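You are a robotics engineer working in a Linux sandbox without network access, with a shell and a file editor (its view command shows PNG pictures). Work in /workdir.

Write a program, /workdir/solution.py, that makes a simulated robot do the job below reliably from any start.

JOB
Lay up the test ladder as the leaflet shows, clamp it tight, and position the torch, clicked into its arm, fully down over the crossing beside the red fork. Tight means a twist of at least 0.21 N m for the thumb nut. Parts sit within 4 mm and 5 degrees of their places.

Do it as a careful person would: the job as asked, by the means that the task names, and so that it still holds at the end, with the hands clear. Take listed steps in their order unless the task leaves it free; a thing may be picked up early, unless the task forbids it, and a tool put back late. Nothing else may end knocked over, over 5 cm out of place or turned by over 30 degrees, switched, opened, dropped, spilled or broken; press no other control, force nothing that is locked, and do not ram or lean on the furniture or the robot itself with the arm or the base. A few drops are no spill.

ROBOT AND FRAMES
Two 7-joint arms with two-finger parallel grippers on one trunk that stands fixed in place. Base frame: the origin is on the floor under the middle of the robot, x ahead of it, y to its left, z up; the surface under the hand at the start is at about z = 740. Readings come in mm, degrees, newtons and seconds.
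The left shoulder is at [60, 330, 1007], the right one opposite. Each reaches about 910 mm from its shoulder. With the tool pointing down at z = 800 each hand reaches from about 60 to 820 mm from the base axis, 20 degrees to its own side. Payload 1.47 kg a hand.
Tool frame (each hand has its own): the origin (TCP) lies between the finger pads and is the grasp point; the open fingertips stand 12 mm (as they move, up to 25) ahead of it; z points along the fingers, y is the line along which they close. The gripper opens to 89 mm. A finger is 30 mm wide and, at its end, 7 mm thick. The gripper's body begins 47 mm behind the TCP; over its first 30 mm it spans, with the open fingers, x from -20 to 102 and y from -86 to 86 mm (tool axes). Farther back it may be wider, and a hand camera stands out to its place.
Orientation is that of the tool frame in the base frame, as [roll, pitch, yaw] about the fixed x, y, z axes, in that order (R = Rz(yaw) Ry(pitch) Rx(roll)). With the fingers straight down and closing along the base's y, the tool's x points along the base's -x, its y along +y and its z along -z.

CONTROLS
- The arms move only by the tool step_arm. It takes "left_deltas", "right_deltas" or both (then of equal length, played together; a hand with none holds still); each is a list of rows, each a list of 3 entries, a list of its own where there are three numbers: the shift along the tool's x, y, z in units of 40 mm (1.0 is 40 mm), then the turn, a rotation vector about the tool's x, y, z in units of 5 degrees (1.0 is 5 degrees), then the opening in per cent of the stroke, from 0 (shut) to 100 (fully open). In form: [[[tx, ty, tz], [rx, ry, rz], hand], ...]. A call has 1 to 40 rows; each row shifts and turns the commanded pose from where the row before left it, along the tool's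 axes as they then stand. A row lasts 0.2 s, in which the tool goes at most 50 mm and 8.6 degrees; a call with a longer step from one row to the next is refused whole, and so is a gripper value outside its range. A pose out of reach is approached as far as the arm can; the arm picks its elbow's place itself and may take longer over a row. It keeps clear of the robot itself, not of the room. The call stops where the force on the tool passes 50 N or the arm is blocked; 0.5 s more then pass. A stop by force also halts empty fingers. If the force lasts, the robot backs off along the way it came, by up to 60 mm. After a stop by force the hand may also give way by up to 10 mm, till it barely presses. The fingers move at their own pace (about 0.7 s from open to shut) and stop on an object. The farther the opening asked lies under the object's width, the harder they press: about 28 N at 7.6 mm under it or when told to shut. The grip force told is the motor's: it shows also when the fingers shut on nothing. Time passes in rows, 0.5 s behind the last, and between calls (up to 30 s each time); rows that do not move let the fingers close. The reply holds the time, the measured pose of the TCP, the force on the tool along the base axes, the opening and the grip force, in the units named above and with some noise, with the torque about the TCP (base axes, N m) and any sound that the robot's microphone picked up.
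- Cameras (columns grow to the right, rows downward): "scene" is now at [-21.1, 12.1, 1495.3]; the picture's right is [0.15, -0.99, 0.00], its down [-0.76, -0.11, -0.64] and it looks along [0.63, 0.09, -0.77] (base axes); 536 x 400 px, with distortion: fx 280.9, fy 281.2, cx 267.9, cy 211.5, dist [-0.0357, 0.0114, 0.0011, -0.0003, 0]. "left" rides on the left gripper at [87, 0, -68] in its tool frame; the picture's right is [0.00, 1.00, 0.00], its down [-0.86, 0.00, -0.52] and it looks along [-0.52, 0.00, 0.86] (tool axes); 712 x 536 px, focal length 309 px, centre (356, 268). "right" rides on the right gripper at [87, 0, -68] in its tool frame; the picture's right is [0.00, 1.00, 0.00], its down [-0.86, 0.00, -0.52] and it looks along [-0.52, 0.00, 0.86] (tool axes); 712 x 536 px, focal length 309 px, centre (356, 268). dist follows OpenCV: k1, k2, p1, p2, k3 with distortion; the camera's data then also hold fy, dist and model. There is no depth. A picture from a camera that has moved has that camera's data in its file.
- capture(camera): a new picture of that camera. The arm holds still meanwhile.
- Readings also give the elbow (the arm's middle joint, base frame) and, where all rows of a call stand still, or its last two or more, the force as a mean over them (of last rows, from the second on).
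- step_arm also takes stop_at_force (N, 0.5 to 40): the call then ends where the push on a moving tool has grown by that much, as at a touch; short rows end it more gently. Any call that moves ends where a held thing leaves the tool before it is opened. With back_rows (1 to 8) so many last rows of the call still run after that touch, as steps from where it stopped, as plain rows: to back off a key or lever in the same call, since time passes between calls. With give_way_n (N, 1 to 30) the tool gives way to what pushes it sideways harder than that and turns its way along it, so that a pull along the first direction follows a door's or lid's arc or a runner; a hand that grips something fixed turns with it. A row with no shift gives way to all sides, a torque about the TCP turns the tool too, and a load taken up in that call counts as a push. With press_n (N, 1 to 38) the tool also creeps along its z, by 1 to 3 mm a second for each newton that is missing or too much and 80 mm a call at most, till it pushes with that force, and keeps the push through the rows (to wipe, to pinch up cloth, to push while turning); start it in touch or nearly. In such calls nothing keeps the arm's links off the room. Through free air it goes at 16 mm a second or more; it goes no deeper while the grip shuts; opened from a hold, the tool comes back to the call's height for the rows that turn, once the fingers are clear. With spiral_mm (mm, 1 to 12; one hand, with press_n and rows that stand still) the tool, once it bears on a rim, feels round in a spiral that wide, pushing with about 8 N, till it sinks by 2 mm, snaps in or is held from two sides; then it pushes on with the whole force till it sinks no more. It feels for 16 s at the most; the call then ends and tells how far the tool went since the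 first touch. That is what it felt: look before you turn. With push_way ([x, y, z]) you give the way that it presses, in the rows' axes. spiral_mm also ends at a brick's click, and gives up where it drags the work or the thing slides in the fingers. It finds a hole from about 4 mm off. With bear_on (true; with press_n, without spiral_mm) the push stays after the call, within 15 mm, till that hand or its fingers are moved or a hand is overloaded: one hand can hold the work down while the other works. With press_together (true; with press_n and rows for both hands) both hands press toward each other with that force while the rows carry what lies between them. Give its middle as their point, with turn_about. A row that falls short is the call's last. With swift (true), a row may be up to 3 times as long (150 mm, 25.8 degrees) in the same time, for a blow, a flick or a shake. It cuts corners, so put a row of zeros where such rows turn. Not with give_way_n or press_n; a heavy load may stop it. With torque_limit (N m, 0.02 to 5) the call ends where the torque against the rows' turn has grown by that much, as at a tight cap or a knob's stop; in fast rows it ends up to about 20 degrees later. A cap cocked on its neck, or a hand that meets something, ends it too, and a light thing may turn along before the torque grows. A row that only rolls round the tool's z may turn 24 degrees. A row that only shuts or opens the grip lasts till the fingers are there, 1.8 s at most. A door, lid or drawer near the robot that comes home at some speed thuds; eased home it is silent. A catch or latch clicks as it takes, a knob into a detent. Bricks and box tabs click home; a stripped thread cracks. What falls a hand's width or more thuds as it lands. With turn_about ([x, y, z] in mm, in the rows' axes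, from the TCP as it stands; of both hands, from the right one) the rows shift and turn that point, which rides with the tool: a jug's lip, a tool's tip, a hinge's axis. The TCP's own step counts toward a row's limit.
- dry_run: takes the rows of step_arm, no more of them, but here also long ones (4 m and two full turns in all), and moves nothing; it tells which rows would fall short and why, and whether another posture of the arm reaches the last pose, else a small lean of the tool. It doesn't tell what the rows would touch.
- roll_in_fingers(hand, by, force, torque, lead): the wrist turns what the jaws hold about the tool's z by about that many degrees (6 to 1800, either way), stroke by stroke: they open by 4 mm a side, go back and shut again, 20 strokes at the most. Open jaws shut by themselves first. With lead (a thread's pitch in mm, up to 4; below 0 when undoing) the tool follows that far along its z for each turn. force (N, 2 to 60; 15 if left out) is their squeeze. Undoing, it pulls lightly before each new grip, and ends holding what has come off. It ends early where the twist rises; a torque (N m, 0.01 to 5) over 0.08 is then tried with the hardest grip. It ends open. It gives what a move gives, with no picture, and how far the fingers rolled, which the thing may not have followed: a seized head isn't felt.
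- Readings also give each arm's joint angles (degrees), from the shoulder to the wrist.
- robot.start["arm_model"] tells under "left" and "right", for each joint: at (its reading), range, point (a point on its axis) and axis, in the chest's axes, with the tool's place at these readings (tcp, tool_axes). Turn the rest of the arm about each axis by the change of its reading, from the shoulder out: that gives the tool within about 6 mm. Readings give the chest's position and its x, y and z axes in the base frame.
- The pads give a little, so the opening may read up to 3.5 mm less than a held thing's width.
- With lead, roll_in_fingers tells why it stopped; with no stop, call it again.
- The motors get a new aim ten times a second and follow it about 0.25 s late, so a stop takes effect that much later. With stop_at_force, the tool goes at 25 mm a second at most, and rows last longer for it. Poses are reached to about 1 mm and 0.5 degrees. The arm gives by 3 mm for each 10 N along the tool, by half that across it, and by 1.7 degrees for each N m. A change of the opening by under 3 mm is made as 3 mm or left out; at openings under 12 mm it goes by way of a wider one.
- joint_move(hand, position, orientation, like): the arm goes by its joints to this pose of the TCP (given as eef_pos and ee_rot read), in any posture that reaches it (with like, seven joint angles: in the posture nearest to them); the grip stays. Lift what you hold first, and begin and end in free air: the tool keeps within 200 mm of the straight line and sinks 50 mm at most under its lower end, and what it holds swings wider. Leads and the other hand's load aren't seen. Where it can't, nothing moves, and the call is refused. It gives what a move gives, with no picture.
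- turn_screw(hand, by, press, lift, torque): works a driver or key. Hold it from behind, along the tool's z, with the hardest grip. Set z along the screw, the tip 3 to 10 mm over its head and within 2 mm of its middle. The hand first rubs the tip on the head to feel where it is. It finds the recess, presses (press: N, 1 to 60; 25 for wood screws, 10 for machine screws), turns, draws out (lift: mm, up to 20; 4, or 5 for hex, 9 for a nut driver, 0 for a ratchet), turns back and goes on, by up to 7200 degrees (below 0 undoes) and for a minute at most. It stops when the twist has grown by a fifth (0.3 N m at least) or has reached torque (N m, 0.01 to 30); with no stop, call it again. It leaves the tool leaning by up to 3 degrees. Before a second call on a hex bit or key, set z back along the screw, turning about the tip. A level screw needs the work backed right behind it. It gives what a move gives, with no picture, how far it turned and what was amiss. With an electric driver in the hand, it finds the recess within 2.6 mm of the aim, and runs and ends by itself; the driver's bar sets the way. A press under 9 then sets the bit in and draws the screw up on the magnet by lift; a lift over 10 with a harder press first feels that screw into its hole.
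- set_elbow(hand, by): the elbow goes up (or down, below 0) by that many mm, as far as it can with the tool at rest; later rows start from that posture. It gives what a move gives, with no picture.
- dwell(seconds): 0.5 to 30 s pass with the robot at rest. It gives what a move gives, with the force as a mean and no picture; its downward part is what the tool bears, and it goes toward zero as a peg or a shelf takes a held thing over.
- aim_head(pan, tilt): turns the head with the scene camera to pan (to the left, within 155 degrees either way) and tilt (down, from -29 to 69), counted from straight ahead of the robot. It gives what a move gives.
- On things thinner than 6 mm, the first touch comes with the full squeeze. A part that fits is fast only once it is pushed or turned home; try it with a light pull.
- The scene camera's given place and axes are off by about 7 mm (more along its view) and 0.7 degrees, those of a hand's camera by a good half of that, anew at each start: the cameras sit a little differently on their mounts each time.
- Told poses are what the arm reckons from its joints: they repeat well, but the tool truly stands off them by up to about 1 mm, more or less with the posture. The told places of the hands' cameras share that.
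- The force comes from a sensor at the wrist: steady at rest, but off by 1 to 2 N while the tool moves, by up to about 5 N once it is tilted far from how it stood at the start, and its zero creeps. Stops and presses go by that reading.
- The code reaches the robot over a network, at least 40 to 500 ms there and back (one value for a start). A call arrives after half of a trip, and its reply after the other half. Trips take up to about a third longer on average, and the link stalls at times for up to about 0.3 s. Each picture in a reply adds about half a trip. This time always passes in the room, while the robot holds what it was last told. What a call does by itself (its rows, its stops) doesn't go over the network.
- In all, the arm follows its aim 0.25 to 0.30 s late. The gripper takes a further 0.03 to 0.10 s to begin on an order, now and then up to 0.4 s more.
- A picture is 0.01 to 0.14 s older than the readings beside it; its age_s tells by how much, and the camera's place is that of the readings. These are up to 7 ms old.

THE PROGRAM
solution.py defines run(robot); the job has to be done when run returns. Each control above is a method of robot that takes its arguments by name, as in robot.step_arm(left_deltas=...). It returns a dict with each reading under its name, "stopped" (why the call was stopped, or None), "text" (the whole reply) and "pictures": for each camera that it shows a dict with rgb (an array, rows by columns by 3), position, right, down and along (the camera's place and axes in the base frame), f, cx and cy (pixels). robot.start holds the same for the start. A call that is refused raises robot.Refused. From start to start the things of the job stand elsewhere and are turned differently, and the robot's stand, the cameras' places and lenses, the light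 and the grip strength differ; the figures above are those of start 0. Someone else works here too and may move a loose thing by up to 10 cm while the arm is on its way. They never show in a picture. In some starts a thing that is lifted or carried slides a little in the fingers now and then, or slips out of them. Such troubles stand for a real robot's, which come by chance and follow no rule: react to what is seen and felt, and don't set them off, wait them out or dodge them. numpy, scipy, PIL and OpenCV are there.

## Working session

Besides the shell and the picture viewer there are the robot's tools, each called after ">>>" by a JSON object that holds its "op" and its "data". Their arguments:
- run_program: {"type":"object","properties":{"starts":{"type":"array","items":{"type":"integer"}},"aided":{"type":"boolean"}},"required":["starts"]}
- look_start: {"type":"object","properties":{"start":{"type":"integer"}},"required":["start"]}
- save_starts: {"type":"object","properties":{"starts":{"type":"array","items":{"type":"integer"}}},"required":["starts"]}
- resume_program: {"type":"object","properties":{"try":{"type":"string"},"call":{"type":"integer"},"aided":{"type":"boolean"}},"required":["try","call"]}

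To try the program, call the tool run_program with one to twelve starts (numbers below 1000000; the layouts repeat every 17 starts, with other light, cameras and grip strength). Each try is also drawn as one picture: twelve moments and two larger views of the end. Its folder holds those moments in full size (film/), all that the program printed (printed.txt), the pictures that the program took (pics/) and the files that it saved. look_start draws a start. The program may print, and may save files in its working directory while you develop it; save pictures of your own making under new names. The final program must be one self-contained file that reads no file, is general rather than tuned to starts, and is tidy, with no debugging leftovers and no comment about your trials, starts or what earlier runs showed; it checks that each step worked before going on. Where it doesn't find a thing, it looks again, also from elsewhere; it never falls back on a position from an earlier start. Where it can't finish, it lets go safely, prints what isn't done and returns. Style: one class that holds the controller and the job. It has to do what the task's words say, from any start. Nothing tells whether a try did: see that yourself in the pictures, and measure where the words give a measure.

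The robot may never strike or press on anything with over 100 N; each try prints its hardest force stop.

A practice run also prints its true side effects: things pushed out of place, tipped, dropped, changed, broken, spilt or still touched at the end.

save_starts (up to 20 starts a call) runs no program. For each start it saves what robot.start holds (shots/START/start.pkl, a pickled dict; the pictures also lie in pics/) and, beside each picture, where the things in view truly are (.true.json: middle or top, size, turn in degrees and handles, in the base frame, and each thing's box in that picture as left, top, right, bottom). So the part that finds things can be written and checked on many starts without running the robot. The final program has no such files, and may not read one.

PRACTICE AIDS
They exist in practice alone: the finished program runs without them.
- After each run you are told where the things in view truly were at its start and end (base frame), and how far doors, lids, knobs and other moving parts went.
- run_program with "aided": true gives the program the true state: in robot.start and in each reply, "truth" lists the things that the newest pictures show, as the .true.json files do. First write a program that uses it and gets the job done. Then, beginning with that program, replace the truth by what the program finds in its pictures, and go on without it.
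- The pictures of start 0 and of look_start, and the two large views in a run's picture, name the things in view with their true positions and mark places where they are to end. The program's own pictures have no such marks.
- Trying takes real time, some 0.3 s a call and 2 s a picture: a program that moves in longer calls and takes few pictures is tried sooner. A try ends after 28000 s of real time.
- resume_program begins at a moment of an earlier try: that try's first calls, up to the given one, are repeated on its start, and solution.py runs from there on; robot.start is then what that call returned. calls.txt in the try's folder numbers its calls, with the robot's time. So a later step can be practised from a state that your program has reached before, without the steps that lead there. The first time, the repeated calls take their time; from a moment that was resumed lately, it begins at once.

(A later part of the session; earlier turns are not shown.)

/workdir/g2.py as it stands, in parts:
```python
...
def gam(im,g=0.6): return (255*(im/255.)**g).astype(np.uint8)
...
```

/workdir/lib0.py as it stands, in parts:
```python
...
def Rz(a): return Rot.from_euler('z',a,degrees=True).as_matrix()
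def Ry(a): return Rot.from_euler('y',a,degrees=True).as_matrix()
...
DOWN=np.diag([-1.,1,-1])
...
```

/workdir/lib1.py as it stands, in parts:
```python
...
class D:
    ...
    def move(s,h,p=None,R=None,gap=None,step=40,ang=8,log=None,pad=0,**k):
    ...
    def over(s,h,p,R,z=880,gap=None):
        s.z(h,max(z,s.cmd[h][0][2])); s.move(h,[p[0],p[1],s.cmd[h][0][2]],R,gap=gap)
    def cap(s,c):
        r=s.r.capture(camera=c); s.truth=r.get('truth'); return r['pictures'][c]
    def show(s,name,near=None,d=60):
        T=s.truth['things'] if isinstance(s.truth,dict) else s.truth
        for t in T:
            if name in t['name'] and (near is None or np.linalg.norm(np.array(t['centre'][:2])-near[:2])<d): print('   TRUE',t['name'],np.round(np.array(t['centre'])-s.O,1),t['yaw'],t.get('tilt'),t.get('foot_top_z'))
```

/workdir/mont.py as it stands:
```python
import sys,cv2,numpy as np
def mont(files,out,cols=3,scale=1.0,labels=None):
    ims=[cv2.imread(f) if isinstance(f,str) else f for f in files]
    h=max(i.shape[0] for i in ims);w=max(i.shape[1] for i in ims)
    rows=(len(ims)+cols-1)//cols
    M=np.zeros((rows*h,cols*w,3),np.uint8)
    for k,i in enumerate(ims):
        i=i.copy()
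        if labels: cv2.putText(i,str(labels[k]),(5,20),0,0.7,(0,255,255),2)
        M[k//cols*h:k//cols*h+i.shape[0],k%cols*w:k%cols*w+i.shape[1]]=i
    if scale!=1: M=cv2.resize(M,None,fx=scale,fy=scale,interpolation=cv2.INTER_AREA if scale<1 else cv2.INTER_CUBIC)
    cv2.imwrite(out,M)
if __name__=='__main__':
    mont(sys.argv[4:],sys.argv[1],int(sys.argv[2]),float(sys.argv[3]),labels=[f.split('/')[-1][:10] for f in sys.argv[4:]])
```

>>> {"op": "resume_program", "data": {"try": "010_start10", "call": 205, "aided": true}}

```text
start 10: the program ran to its end; ended at 635 s after 25 calls; force stops 1, the hardest at 50 N; side effects: none; picture: runs/011_start10/film.png
truly, at the start (base frame, mm): locating pin middle [599.0, 156.0, 763.0], turned 153.0 degrees; locating pin middle [343.0, 105.0, 763.0], turned -24.0 degrees; locating pin middle [698.0, 284.0, 763.0], turned -173.0 degrees; locating pin middle [746.0, -76.0, 763.0], turned 25.0 degrees; long curved bar middle [490.0, 515.0, 759.0], turned 0.0 degrees; short curved bar middle [490.0, 458.0, 759.0], turned 0.0 degrees; ladder rung middle [326.0, -256.0, 756.0], turned -2.0 degrees; ladder rung middle [372.0, -258.0, 756.0], turned -7.0 degrees; ladder rung middle [408.0, -284.0, 756.0], turned 0.0 degrees; ladder rung middle [444.0, -292.0, 756.0], turned -5.0 degrees; ladder rung middle [489.0, -282.0, 756.0], turned 6.0 degrees; ladder rung middle [619.0, -257.0, 744.0], turned -2.0 degrees; ladder rung middle [538.0, -287.0, 756.0], turned -11.0 degrees; clamp strap middle [490.0, 396.0, 757.0], turned 0.0 degrees; thumb nut middle [474.0, 50.0, 768.0], turned -155.0 degrees; thumb nut middle [464.0, 216.0, 768.0], turned 151.0 degrees
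truly, at the end (base frame, mm): locating pin middle [494.0, 14.0, 767.0], turned -177.0 degrees; locating pin middle [436.0, 28.0, 767.0], turned -25.0 degrees; locating pin middle [494.0, 245.0, 767.0], turned -173.0 degrees; locating pin middle [746.0, -76.0, 763.0], turned 25.0 degrees; long curved bar middle [508.0, 129.0, 767.0], turned -90.0 degrees; short curved bar middle [421.0, 129.0, 767.0], turned -90.0 degrees; ladder rung middle [460.0, 260.0, 778.0], turned 106.0 degrees; ladder rung middle [471.0, 216.0, 778.0], turned 101.0 degrees; ladder rung middle [477.0, 174.0, 778.0], turned 96.0 degrees; ladder rung middle [479.0, 130.0, 778.0], turned 90.0 degrees; ladder rung middle [476.0, 87.0, 778.0], turned 84.0 degrees; ladder rung middle [619.0, -257.0, 744.0], turned -2.0 degrees; ladder rung middle [471.0, 43.0, 778.0], turned 79.0 degrees; clamp strap middle [463.0, 130.0, 787.0], turned -90.0 degrees; thumb nut middle [448.0, -33.0, 802.0], turned 5.0 degrees; thumb nut middle [448.0, 293.0, 800.0], turned 124.0 degrees
roll l [-46.3 163.5 818. ] e [ 0.4  0.8 -1.5] F [0.3, 0.0, -0.1] T [-0.02, 0.08, -0.02] gap 42.0 0.1 the twist at the wrist rose to the torque asked for fingers rolled:336.0 strokes:4
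the twist at the wrist rose to the torque asked for [3.2, 0.2, 1.8, 144.6, 1.5, 35.4, -90.8] 483.8
   TRUE thumb nut [-46.1 163.  800. ] 124.0 0 [792.0, 809.0]
 l [-168.5    9.9  776.2] e [ 1.6 -0.1  7.2] F [0.5, -0.5, 0.0] T [0.04, 0.1, -0.01] gap 42.0 0.1 stopped in row 3 (left hand): the force on the tool passed its limit at 50 N (the readings stops so far:1, the hardest at 50 N
   TRUE thumb nut [-169.1   10.   831. ] -160.0 0 [823.0, 840.0]
touch l [ -44.3 -162.1  841.5] e [ 0.6 -0.  26.5] F [0.2, 0.3, 0.4] T [-0.03, 0.05, 0.0] gap 27.9 27.7 stopped in row 3 (left hand): the force on the tool changed by as much as was asked; the c stops so far:1, the hardest at 50 N
   TRUE thumb nut [ -44.1 -162.   813. ] -161.0 2 [804.0, 822.0]
spiral l [ -46.6 -162.8  836.3] e [-2.3 -0.7 -5.2] F [1.0, -0.7, 0.2] T [0.02, 0.07, -0.01] gap 27.5 27.9 stopped in row 4 (left hand): it sank and bears again, or is held from two sides; the comm the left tool went since the first touch:[-2.2, -0.9, -5.5] stops so far:1, the hardest at 50 N
   TRUE thumb nut [ -46.1 -163.   808. ] -161.0 0 [799.0, 816.0]
roll l [ -46.5 -163.   834.4] e [ 0.1 -0.2 -1.9] F [0.4, -0.2, -0.4] T [0.0, 0.1, -0.02] gap 42.0 0.1  stops so far:1, the hardest at 50 N fingers rolled:1040.0 strokes:7
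None [-2.0, 30.1, 49.6, 112.4, -29.5, 50.0, -167.3] 567.2
   TRUE thumb nut [ -46.1 -163.   804. ] -122.0 0 [796.0, 813.0]
roll l [ -48.2 -163.2  835.1] e [-1.7 -0.2  0.7] F [0.2, 0.3, -0.1] T [-0.03, 0.07, -0.01] gap 0.0 20.8 the grip shut on nothing stops so far:1, the hardest at 50 N fingers rolled:592.0 strokes:5
the grip shut on nothing [25.9, 21.4, 18.6, 113.6, -9.4, 45.7, 0.9] 627.9
   TRUE thumb nut [ -46.1 -163.   802. ] 3.0 0 [794.0, 811.0]
```

```bash
cd /workdir
cat > solution.py <<'E'
import sys; sys.path.insert(0,'/workdir')
from lib1 import *
Y=lambda a: Rz(a)@DOWN
def run(robot):
    c=D(robot,(494.1,130)); h='right'
    M=c.O+[60,-260,0]; ring=np.array([-103,-38,909.])
    c.move(h,[400,-250,1000],Y(-70)); c.move(h,None,Y(0))
    c.over(h,M+ring,Y(0),1000,gap=55); c.z(h,940); c.z(h,909,step=3,stop_at_force=8); c.move(h,gap=0,log='grip')
    for a in (-3,-10,-30,-50,-70,-80,-85,-88,-90,-92,-90):
        a0=Rot.from_matrix(c.cmd[h][1]@DOWN.T).as_rotvec(degrees=True)[2]
        n=int(np.ceil(abs(a-a0)/5))
        for k in range(1,n+1):
            b=a0+(a-a0)*k/n
            c.move(h,M+Rz(b)@ring,Y(b),log=f'a{a}' if k==n else None)
        if a in(-3,-90,-92): c.cap('scene'); c.show('mast')
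    for d in (2,5,20,40,55,59,62,65,62):
        c.move(h,M+Rz(-90)@(ring+[-d,0,0]),step=5,stop_at_force=30,log=f'd{d}')
    c.move(h,gap=55); c.z(h,1000); c.cap(h); c.show('jig')
    P=c.O+[139.5,-148.2,0]
    c.over(h,P,Y(-60),1000,gap=45); c.z(h,940); c.z(h,895,step=3,stop_at_force=8); c.move(h,gap=0,log='torch'); c.z(h,930,step=5,stop_at_force=25,log='up'); c.z(h,1000,log='up');c.move(h,[*(P[:2]-[30,0]),1050]); c.cap(h); c.show('torch')
    c.move(h,c.O+[19.6,-95.4,1050]); c.cap(h); c.show('torch')
    c.last=robot.joint_move(hand='left',position=[450,330,1050],orientation=list(Rot.from_matrix(Rz(-80)@Ry(-45)@DOWN).as_euler('xyz',degrees=True))); c.cap('left')
    c.z(h,1035); 
    for z in (1010,990,980,975,970,965,960,950):
        c.z(h,z,step=2,stop_at_force=8,log=f'z{z}')
        if c.last['stopped']: break
    c.cap('left'); c.show('torch'); c.show('jig')
E
```

```text
(no output)
```

>>> {"op": "resume_program", "data": {"try": "011_start10", "call": 230, "aided": true}}

```text
start 10: the program ran to its end; ended at 709 s after 62 calls; force stops 1, the hardest at 50 N; side effects: wl torch is still touched; picture: runs/012_start10/film.png
truly, at the start (base frame, mm): locating pin middle [599.0, 156.0, 763.0], turned 153.0 degrees; locating pin middle [343.0, 105.0, 763.0], turned -24.0 degrees; locating pin middle [698.0, 284.0, 763.0], turned -173.0 degrees; locating pin middle [746.0, -76.0, 763.0], turned 25.0 degrees; long curved bar middle [490.0, 515.0, 759.0], turned 0.0 degrees; short curved bar middle [490.0, 458.0, 759.0], turned 0.0 degrees; ladder rung middle [326.0, -256.0, 756.0], turned -2.0 degrees; ladder rung middle [372.0, -258.0, 756.0], turned -7.0 degrees; ladder rung middle [408.0, -284.0, 756.0], turned 0.0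 degrees; ladder rung middle [444.0, -292.0, 756.0], turned -5.0 degrees; ladder rung middle [489.0, -282.0, 756.0], turned 6.0 degrees; ladder rung middle [619.0, -257.0, 744.0], turned -2.0 degrees; ladder rung middle [538.0, -287.0, 756.0], turned -11.0 degrees; clamp strap middle [490.0, 396.0, 757.0], turned 0.0 degrees; thumb nut middle [474.0, 50.0, 768.0], turned -155.0 degrees; thumb nut middle [464.0, 216.0, 768.0], turned 151.0 degrees
truly, at the end (base frame, mm): locating pin middle [494.0, 14.0, 767.0], turned -177.0 degrees; locating pin middle [436.0, 28.0, 767.0], turned -25.0 degrees; locating pin middle [494.0, 245.0, 767.0], turned -173.0 degrees; locating pin middle [746.0, -76.0, 763.0], turned 25.0 degrees; long curved bar middle [508.0, 129.0, 767.0], turned -90.0 degrees; short curved bar middle [421.0, 129.0, 767.0], turned -90.0 degrees; ladder rung middle [460.0, 260.0, 778.0], turned 106.0 degrees; ladder rung middle [471.0, 216.0, 778.0], turned 101.0 degrees; ladder rung middle [477.0, 174.0, 778.0], turned 96.0 degrees; ladder rung middle [479.0, 130.0, 778.0], turned 90.0 degrees; ladder rung middle [476.0, 87.0, 778.0], turned 84.0 degrees; ladder rung middle [619.0, -257.0, 744.0], turned -2.0 degrees; ladder rung middle [471.0, 43.0, 778.0], turned 79.0 degrees; clamp strap middle [463.0, 130.0, 787.0], turned -90.0 degrees; thumb nut middle [448.0, -33.0, 802.0], turned 5.0 degrees; thumb nut middle [448.0, 293.0, 800.0], turned 124.0 degrees
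truly, parts that move: jig carriage slides from 0 (shut) to 40 (open) mm: 0.1 at the start, 0 to 0.1 on the way, -0 at the end; jig arm slides from 0 (shut) to 100 (open) mm: 2 at the start, 1.9 to 67 on the way, 67 at the end
, the hardest at 50 N
a-88 r [  18.3 -158.9  909.7] e [-0.1 -0.5  0.7] F [-1.4, -0.8, 0.6] T [0.03, 0.0, 0.07] gap 38.0 27.9  stops so far:1, the hardest at 50 N
a-90 r [  21.8 -157.4  909.6] e [-0.2 -0.4  0.6] F [-2.1, 0.3, 0.7] T [0.1, -0.49, -0.02] gap 38.0 27.8  stops so far:1, the hardest at 50 N
a-92 r [  25.6 -156.2  909.8] e [-0.  -0.5  0.8] F [-1.1, 0.3, 0.8] T [0.04, -0.29, -0.08] gap 38.0 27.7  stops so far:1, the hardest at 50 N
a-90 r [  22.2 -157.6  909.5] e [ 0.2 -0.6  0.5] F [-0.6, -0.2, 1.6] T [0.07, 0.02, -0.09] gap 38.0 28.3  stops so far:1, the hardest at 50 N
d2 r [  22.1 -157.4  909.4] e [ 0.1 -2.4  0.4] F [0.9, -3.0, 1.2] T [-0.02, 0.35, 0.02] gap 38.0 28.3  stops so far:1, the hardest at 50 N
d5 r [  22.6 -154.7  909.6] e [ 0.6 -2.7  0.6] F [-0.9, -4.2, 0.7] T [-0.02, -0.47, -0.13] gap 38.0 27.8  stops so far:1, the hardest at 50 N
d20 r [  22.6 -140.1  909.2] e [ 0.6 -3.1  0.2] F [-0.5, -4.4, 0.8] T [0.01, -0.44, -0.12] gap 38.0 28.3  stops so far:1, the hardest at 50 N
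d40 r [  22.2 -116.7  909.3] e [0.2 0.3 0.3] F [-0.7, -4.4, 0.9] T [-0.06, -0.16, -0.17] gap 38.0 27.7  stops so far:1, the hardest at 50 N
d55 r [  22.  -102.2  909.2] e [ 0.  -0.2  0.2] F [-0.7, -4.5, 1.6] T [-0.04, -0.08, -0.13] gap 38.0 27.4  stops so far:1, the hardest at 50 N
d59 r [ 21.7 -98.2 909.1] e [-0.3 -0.2  0.1] F [-1.0, -4.7, 1.5] T [0.01, -0.09, -0.14] gap 38.0 28.4  stops so far:1, the hardest at 50 N
d62 r [ 21.9 -95.2 909.3] e [-0.1 -0.2  0.3] F [1.0, -4.4, 0.5] T [0.0, -0.15, -0.05] gap 38.0 27.6  stops so far:1, the hardest at 50 N
d65 r [ 21.8 -92.  909.2] e [-0.2  0.   0.2] F [0.3, -4.2, 1.0] T [-0.03, 0.0, -0.09] gap 38.0 28.0  stops so far:1, the hardest at 50 N
d62 r [ 20.8 -92.  909.1] e [-1.2  3.   0.1] F [-1.5, -1.2, 0.6] T [-0.03, 0.37, 0.01] gap 38.0 27.5  stops so far:1, the hardest at 50 N
torch r [ 139.9 -148.6  895. ] e [ 0.4 -0.4  0. ] F [-0.2, -0.3, 0.8] T [0.03, -0.03, 0.02] gap 28.8 27.6  stops so far:1, the hardest at 50 N
up r [ 139.7 -148.7  931.3] e [ 0.2 -0.5  1.3] F [-0.4, -0.5, -1.5] T [0.05, -0.06, 0.02] gap 28.8 27.8  stops so far:1, the hardest at 50 N
up r [ 139.8 -148.9 1001.1] e [ 0.3 -0.7  1.1] F [0.0, -0.4, -1.9] T [0.05, 0.0, 0.03] gap 28.8 27.6  stops so far:1, the hardest at 50 N
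z1010 r [  20.2  -95.9 1026.7] e [ 0.6 -0.5 16.7] F [-0.4, -0.6, -1.3] T [0.08, -0.07, 0.03] gap 28.8 28.0 stopped in row 9 (right hand): the force on the tool changed by as much as was asked; the  stops so far:1, the hardest at 50 N
```

```bash
cd /workdir; head -8 runs/012_start10/printed.txt | cut -c1-120; tail -3 runs/012_start10/calls.txt;  python3 -c "
import cv2,glob
from mont import *
from g2 import gam
fs=sorted(glob.glob('runs/012_start10/pics/*t.png'))[-5:]
L=[f[-13:-6] for f in fs]; print(L)
r=lambda f:gam(cv2.rotate(cv2.imread(f),cv2.ROTATE_180),0.8)
ims=[r(fs[0]),r(fs[2])]+[cv2.resize(r(f)[100:368,178:534],None,fx=2,fy=2,interpolation=cv2.INTER_CUBIC) for f in fs[3:]]
mont(ims,'v/a.png',2,1)
"
```

```text
grip r [ -43.4 -298.7  909.6] e [-0.4 -0.7  0.6] F [-2.9, -1.7, 2.1] T [0.03, -0.04, 0.02] gap 38.0 27.5  stops so far:1
a-3 r [ -44.6 -293.3  909.6] e [ 0.2 -0.7  0.6] F [-0.8, -2.0, 0.9] T [-0.22, 0.0, 0.09] gap 38.0 27.6  stops so far:1, 
a-10 r [ -47.8 -280.   909.7] e [ 0.2 -0.5  0.7] F [-0.3, -3.2, 1.6] T [-0.15, 0.05, -0.08] gap 38.0 28.1  stops so far:
a-30 r [ -47.5 -241.8  909.6] e [ 0.7 -0.4  0.6] F [-1.4, -3.7, 1.6] T [0.31, -0.21, -0.11] gap 38.0 27.4  stops so far:
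a-50 r [ -34.8 -205.7  909.8] e [ 0.5 -0.2  0.8] F [-0.3, -2.4, 0.7] T [0.05, -0.13, -0.03] gap 38.0 27.6  stops so far:
a-70 r [ -10.8 -176.9  909.6] e [ 0.1 -0.7  0.6] F [1.0, -1.3, 0.9] T [-0.06, 0.08, 0.01] gap 38.0 27.5  stops so far:1,
a-80 r [   4.6 -165.9  909.6] e [-0.1 -0.7  0.6] F [-1.6, -2.0, 2.2] T [-0.07, 0.39, -0.06] gap 38.0 27.4  stops so far:
a-85 r [  12.8 -161.5  909.8] e [-0.4 -0.8  0.8] F [-1.2, -0.7, 0.6] T [0.03, 0.11, 0.01] gap 38.0 27.6  stops so far:1,
290 706.6 s step_arm
291 709.2 s step_arm
292 709.3 s capture
['322_rig', '331_rig', '333_rig', '/335_le', '/339_le']
```

View /workdir/v/a.png

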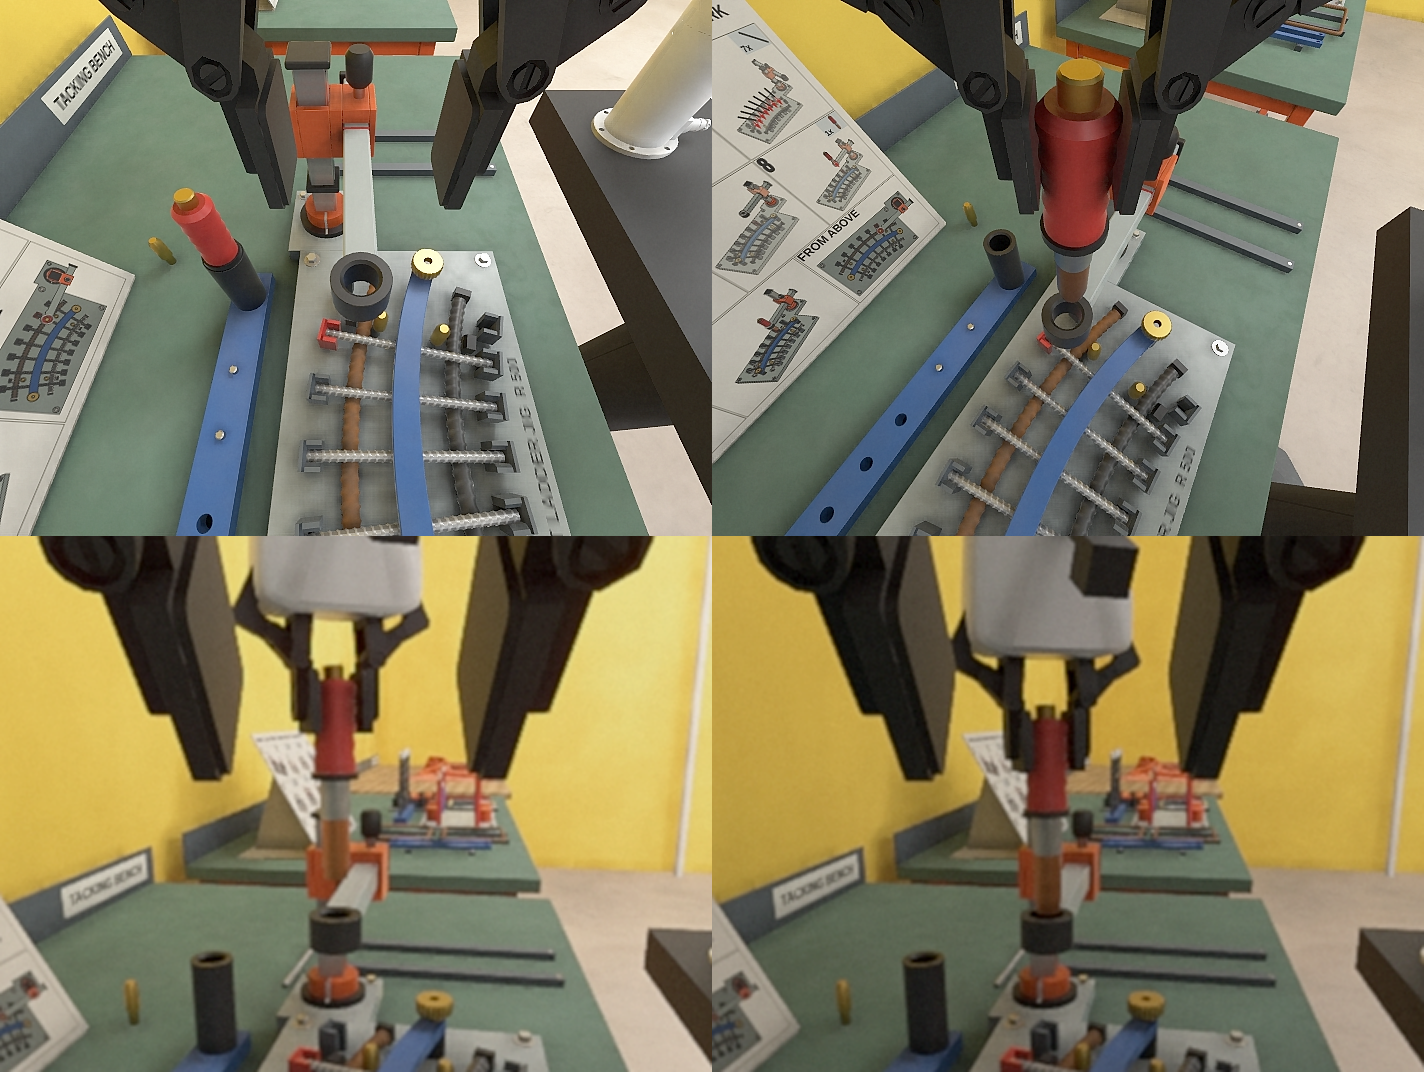

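```bash
cd /workdir
cat > solution.py <<'E'
import sys; sys.path.insert(0,'/workdir')
from lib1 import *
Y=lambda a: Rz(a)@DOWN
def run(robot):
    c=D(robot,(494.1,130)); h='right'; c.grip[h]=0
    def log(t): 
        c.log(h,t)
    c.move(h,c.O+[21.5,-92,1035],Y(-60))
    for z in (1010,990,985,980,975,970,965,960,955,950):
        c.z(h,z,step=2,stop_at_force=8,log=f'z{z}')
        if c.last['stopped']: break
    c.cap('left')
    for f in (6,10,15,20,25,30):
        c.move(h,pad=5,press_n=f,log=f'press{f}'); print([l for l in c.last['text'].split('\n') if 'sound' in l or 'click' in l],c.last['time'])
        c.cap('left'); c.show('torch'); c.show('jig')
    c.move(h,gap=45); c.z(h,1000); c.cap(h); c.show('torch'); c.show('jig'); c.cap('left'); c.last=robot.dwell(seconds=10); c.cap(h); c.show('torch'); c.show('jig'); print(c.truth)
E
```

```text
(no output)
```

>>> {"op": "resume_program", "data": {"try": "012_start10", "call": 291, "aided": true}}

```text
start 10: the program ran to its end; ended at 755 s after 30 calls; force stops 0; side effects: none; picture: runs/013_start10/film.png
truly, at the start (base frame, mm): locating pin middle [599.0, 156.0, 763.0], turned 153.0 degrees; locating pin middle [343.0, 105.0, 763.0], turned -24.0 degrees; locating pin middle [698.0, 284.0, 763.0], turned -173.0 degrees; locating pin middle [746.0, -76.0, 763.0], turned 25.0 degrees; long curved bar middle [490.0, 515.0, 759.0], turned 0.0 degrees; short curved bar middle [490.0, 458.0, 759.0], turned 0.0 degrees; ladder rung middle [326.0, -256.0, 756.0], turned -2.0 degrees; ladder rung middle [372.0, -258.0, 756.0], turned -7.0 degrees; ladder rung middle [408.0, -284.0, 756.0], turned 0.0 degrees; ladder rung middle [444.0, -292.0, 756.0], turned -5.0 degrees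; ladder rung middle [489.0, -282.0, 756.0], turned 6.0 degrees; ladder rung middle [619.0, -257.0, 744.0], turned -2.0 degrees; ladder rung middle [538.0, -287.0, 756.0], turned -11.0 degrees; clamp strap middle [490.0, 396.0, 757.0], turned 0.0 degrees; thumb nut middle [474.0, 50.0, 768.0], turned -155.0 degrees; thumb nut middle [464.0, 216.0, 768.0], turned 151.0 degrees
truly, at the end (base frame, mm): locating pin middle [494.0, 14.0, 767.0], turned -177.0 degrees; locating pin middle [436.0, 28.0, 767.0], turned -25.0 degrees; locating pin middle [494.0, 245.0, 767.0], turned -173.0 degrees; locating pin middle [746.0, -76.0, 763.0], turned 25.0 degrees; long curved bar middle [508.0, 129.0, 767.0], turned -90.0 degrees; short curved bar middle [421.0, 129.0, 767.0], turned -90.0 degrees; ladder rung middle [460.0, 260.0, 778.0], turned 106.0 degrees; ladder rung middle [471.0, 216.0, 778.0], turned 101.0 degrees; ladder rung middle [477.0, 174.0, 778.0], turned 96.0 degrees; ladder rung middle [479.0, 130.0, 778.0], turned 90.0 degrees; ladder rung middle [476.0, 87.0, 778.0], turned 84.0 degrees; ladder rung middle [619.0, -257.0, 744.0], turned -2.0 degrees; ladder rung middle [471.0, 43.0, 778.0], turned 79.0 degrees; clamp strap middle [463.0, 130.0, 787.0], turned -90.0 degrees; thumb nut middle [448.0, -33.0, 802.0], turned 5.0 degrees; thumb nut middle [448.0, 293.0, 800.0], turned 124.0 degrees
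.3 0. ] F [-2.2, -0.9, 28.0] T [-0.16, 0.2, -0.19] gap 28.8 27.9  stops so far:1, the hardest at 50 N
[] 740.1
 r [ 22.1 -91.7 981.6] e [ -4.2  -1.  -18.4] F [-0.6, -0.4, 0.7] T [0.06, -0.1, 0.01] gap 45.1 0.0  stops so far:1, the hardest at 50 N
[{'name': 'locating pin', 'centre': [494.0, 14.0, 767.0], 'size': [14.0, 14.0, 46.0], 'yaw': -177.0, 'tilt': 0, 'foot_top_z': [744.0, 790.0]}, {'name': 'locating pin', 'centre': [436.0, 28.0, 767.0], 'size': [14.0, 14.0, 46.0], 'yaw': -25.0, 'tilt': 0, 'foot_top_z': [744.0, 790.0]}, {'name': 'locating pin', 'centre': [494.0, 245.0, 767.0], 'size': [14.0, 14.0, 46.0], 'yaw': -173.0, 'tilt': 0, 'foot_top_z': [744.0, 790.0]}, {'name': 'locating pin', 'centre': [746.0, -76.0, 763.0], 'size': [14.0, 14.0, 46.0], 'yaw': 25.0, 'tilt': 0, 'foot_top_z': [740.0, 786.0]}, {'name': 'long curved bar', 'centre': [508.0, 129.0, 767.0], 'size': [346.0, 44.0, 14.0], 'yaw': -90.0, 'tilt': 0, 'foot_top_z': [760.0, 774.0]}, {'name': 'short curved bar', 'centre': [421.0, 129.0, 767.0], 'size': [285.0, 38.0, 14.0], 'yaw': -90.0, 'tilt': 0, 'foot_top_z': [760.0, 774.0]}, {'name': 'ladder rung', 'centre': [460.0, 260.0, 778.0], 'size': [8.0, 155.0, 8.0], 'yaw': 106.0, 'tilt': 0, 'foot_top_z': [774.0, 782.0]}, {'name': 'ladder rung', 'centre': [471.0, 216.0, 778.0], 'size': [8.0, 155.0, 8.0], 'yaw': 101.0, 'tilt': 0, 'foot_top_z': [774.0, 782.0]}, {'name': 'ladder rung', 'centre': [477.0, 174.0, 778.0], 'size': [8.0, 155.0, 8.0], 'yaw': 96.0, 'tilt': 0, 'foot_top_z': [774.0, 782.0]}, {'name': 'ladder rung', 'centre': [479.0, 130.0, 778.0], 'size': [8.0, 155.0, 8.0], 'yaw': 90.0, 'tilt': 0, 'foot_top_z': [774.0, 782.0]}, {'name': 'ladder rung', 'centre': [476.0, 87.0, 778.0], 'size': [8.0, 155.0, 8.0], 'yaw': 84.0, 'tilt': 0, 'foot_top_z': [774.0, 782.0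]}, {'name': 'ladder rung', 'centre': [619.0, -257.0, 744.0], 'size': [8.0, 155.0, 8.0], 'yaw': -2.0, 'tilt': 0, 'foot_top_z': [740.0, 748.0]}, {'name': 'ladder rung', 'centre': [471.0, 43.0, 778.0], 'size': [8.0, 155.0, 8.0], 'yaw': 79.0, 'tilt': 0, 'foot_top_z': [774.0, 782.0]}, {'name': 'clamp strap', 'centre': [463.0, 130.0, 787.0], 'size': [349.0, 53.0, 10.0], 'yaw': -90.0, 'tilt': 0, 'foot_top_z': [782.0, 792.0]}, {'name': 'thumb nut', 'centre': [448.0, -33.0, 802.0], 'size': [29.0, 28.0, 17.0], 'yaw': 5.0, 'tilt': 0, 'foot_top_z': [794.0, 811.0]}, {'name': 'thumb nut', 'centre': [448.0, 293.0, 800.0], 'size': [29.0, 28.0, 17.0], 'yaw': 124.0, 'tilt': 0, 'foot_top_z': [792.0, 809.0]}]
```

```bash
cd /workdir; head -22 runs/013_start10/printed.txt | cut -c1-200;  python3 -c "
import cv2,glob
from mont import *
from g2 import gam
fs=sorted(glob.glob('runs/013_start10/pics/*left.png'))[-8:]
L=[f[-12:-6] for f in fs]; print(L)
r=lambda f:gam(cv2.rotate(cv2.imread(f),cv2.ROTATE_180),0.8)
ims=[cv2.resize(r(f)[190:390,280:420],None,fx=2.5,fy=2.5,interpolation=cv2.INTER_CUBIC) for f in fs]
mont(ims,'v/a.png',4,1,L)
"
```

```text
z1010 r [  21.2  -91.8 1010.4] e [-0.3  0.2  0.4] F [-0.2, 0.0, -1.3] T [0.05, -0.02, 0.02] gap 28.8 27.9  stops so far:1, the hardest at 50 N
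z990 r [ 21.5 -92.  990.2] e [0.  0.  0.2] F [-0.2, -0.7, -1.4] T [0.1, -0.04, 0.02] gap 28.8 27.9  stops so far:1, the hardest at 50 N
z985 r [ 21.9 -91.8 985.2] e [0.4 0.2 0.2] F [-0.5, -0.4, -1.3] T [0.07, -0.05, 0.02] gap 28.8 28.0  stops so far:1, the hardest at 50 N
z980 r [ 21.2 -91.4 980.3] e [-0.3  0.6  0.3] F [-1.0, 0.2, -0.8] T [0.1, -0.03, 0.02] gap 28.8 28.2  stops so far:1, the hardest at 50 N
z975 r [ 21.5 -91.5 974.9] e [ 0.   0.5 -0.1] F [-0.5, 0.6, -1.6] T [0.06, -0.05, 0.02] gap 28.8 27.9  stops so far:1, the hardest at 50 N
z970 r [ 21.5 -91.4 970.1] e [0.  0.6 0.1] F [-0.2, 0.0, -1.3] T [0.07, -0.01, 0.02] gap 28.8 28.1  stops so far:1, the hardest at 50 N
z965 r [ 21.3 -91.6 964.6] e [-0.2  0.4 -0.4] F [-0.5, 0.4, -1.5] T [0.1, -0.04, 0.02] gap 28.8 28.0  stops so far:1, the hardest at 50 N
z960 r [ 21.5 -91.4 960.5] e [0.  0.6 0.5] F [-1.1, 1.2, 0.1] T [0.18, -0.03, 0.02] gap 28.8 27.7  stops so far:1, the hardest at 50 N
z955 r [ 22.5 -91.4 960. ] e [1.  0.6 5. ] F [-1.8, 0.5, 7.5] T [0.0, -0.07, 0.01] gap 28.8 27.7  stops so far:1, the hardest at 50 N
z950 r [ 23.2 -91.  951.4] e [0.7 0.4 1.4] F [-1.7, 0.0, 9.2] T [0.03, -0.05, 0.02] gap 28.8 28.1  stops so far:1, the hardest at 50 N
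press6 r [ 22.7 -91.3 951.2] e [0.2 0.1 1.2] F [0.2, 1.3, 3.8] T [0.07, -0.1, 0.03] gap 28.8 27.6  stops so far:1, the hardest at 50 N
[] 729.2
press10 r [ 23.  -91.6 950.4] e [ 0.3 -0.3 -0.8] F [-0.9, 0.3, 7.5] T [0.02, -0.06, 0.02] gap 28.8 28.1  stops so far:1, the hardest at 50 N
[] 731.4
press15 r [ 23.4 -91.6 944.4] e [ 0.4  0.  -6. ] F [-0.1, 0.4, 8.5] T [0.07, -0.13, 0.02] gap 28.8 28.2  stops so far:1, the hardest at 50 N
[] 733.6
press20 r [ 23.4 -91.8 931.2] e [  0.   -0.2 -13.2] F [-0.4, 0.5, 9.3] T [0.06, -0.12, 0.02] gap 28.8 27.8  stops so far:1, the hardest at 50 N
[] 735.7
press25 r [ 24.7 -91.  918.6] e [  1.3   0.8 -12.6] F [-2.7, -0.5, 20.0] T [-0.21, 0.1, -0.14] gap 28.8 28.2  heard:snap stops so far:1, the hardest at 50 N
[] 737.9
press30 r [ 26.3 -90.7 918.6] e [1.6 0.3 0. ] F [-2.2, -0.9, 28.0] T [-0.16, 0.2, -0.19] gap 28.8 27.9  stops so far:1, the hardest at 50 N
[] 740.1
['353_le', '355_le', '357_le', '359_le', '361_le', '363_le', '366_le', '370_le']
```

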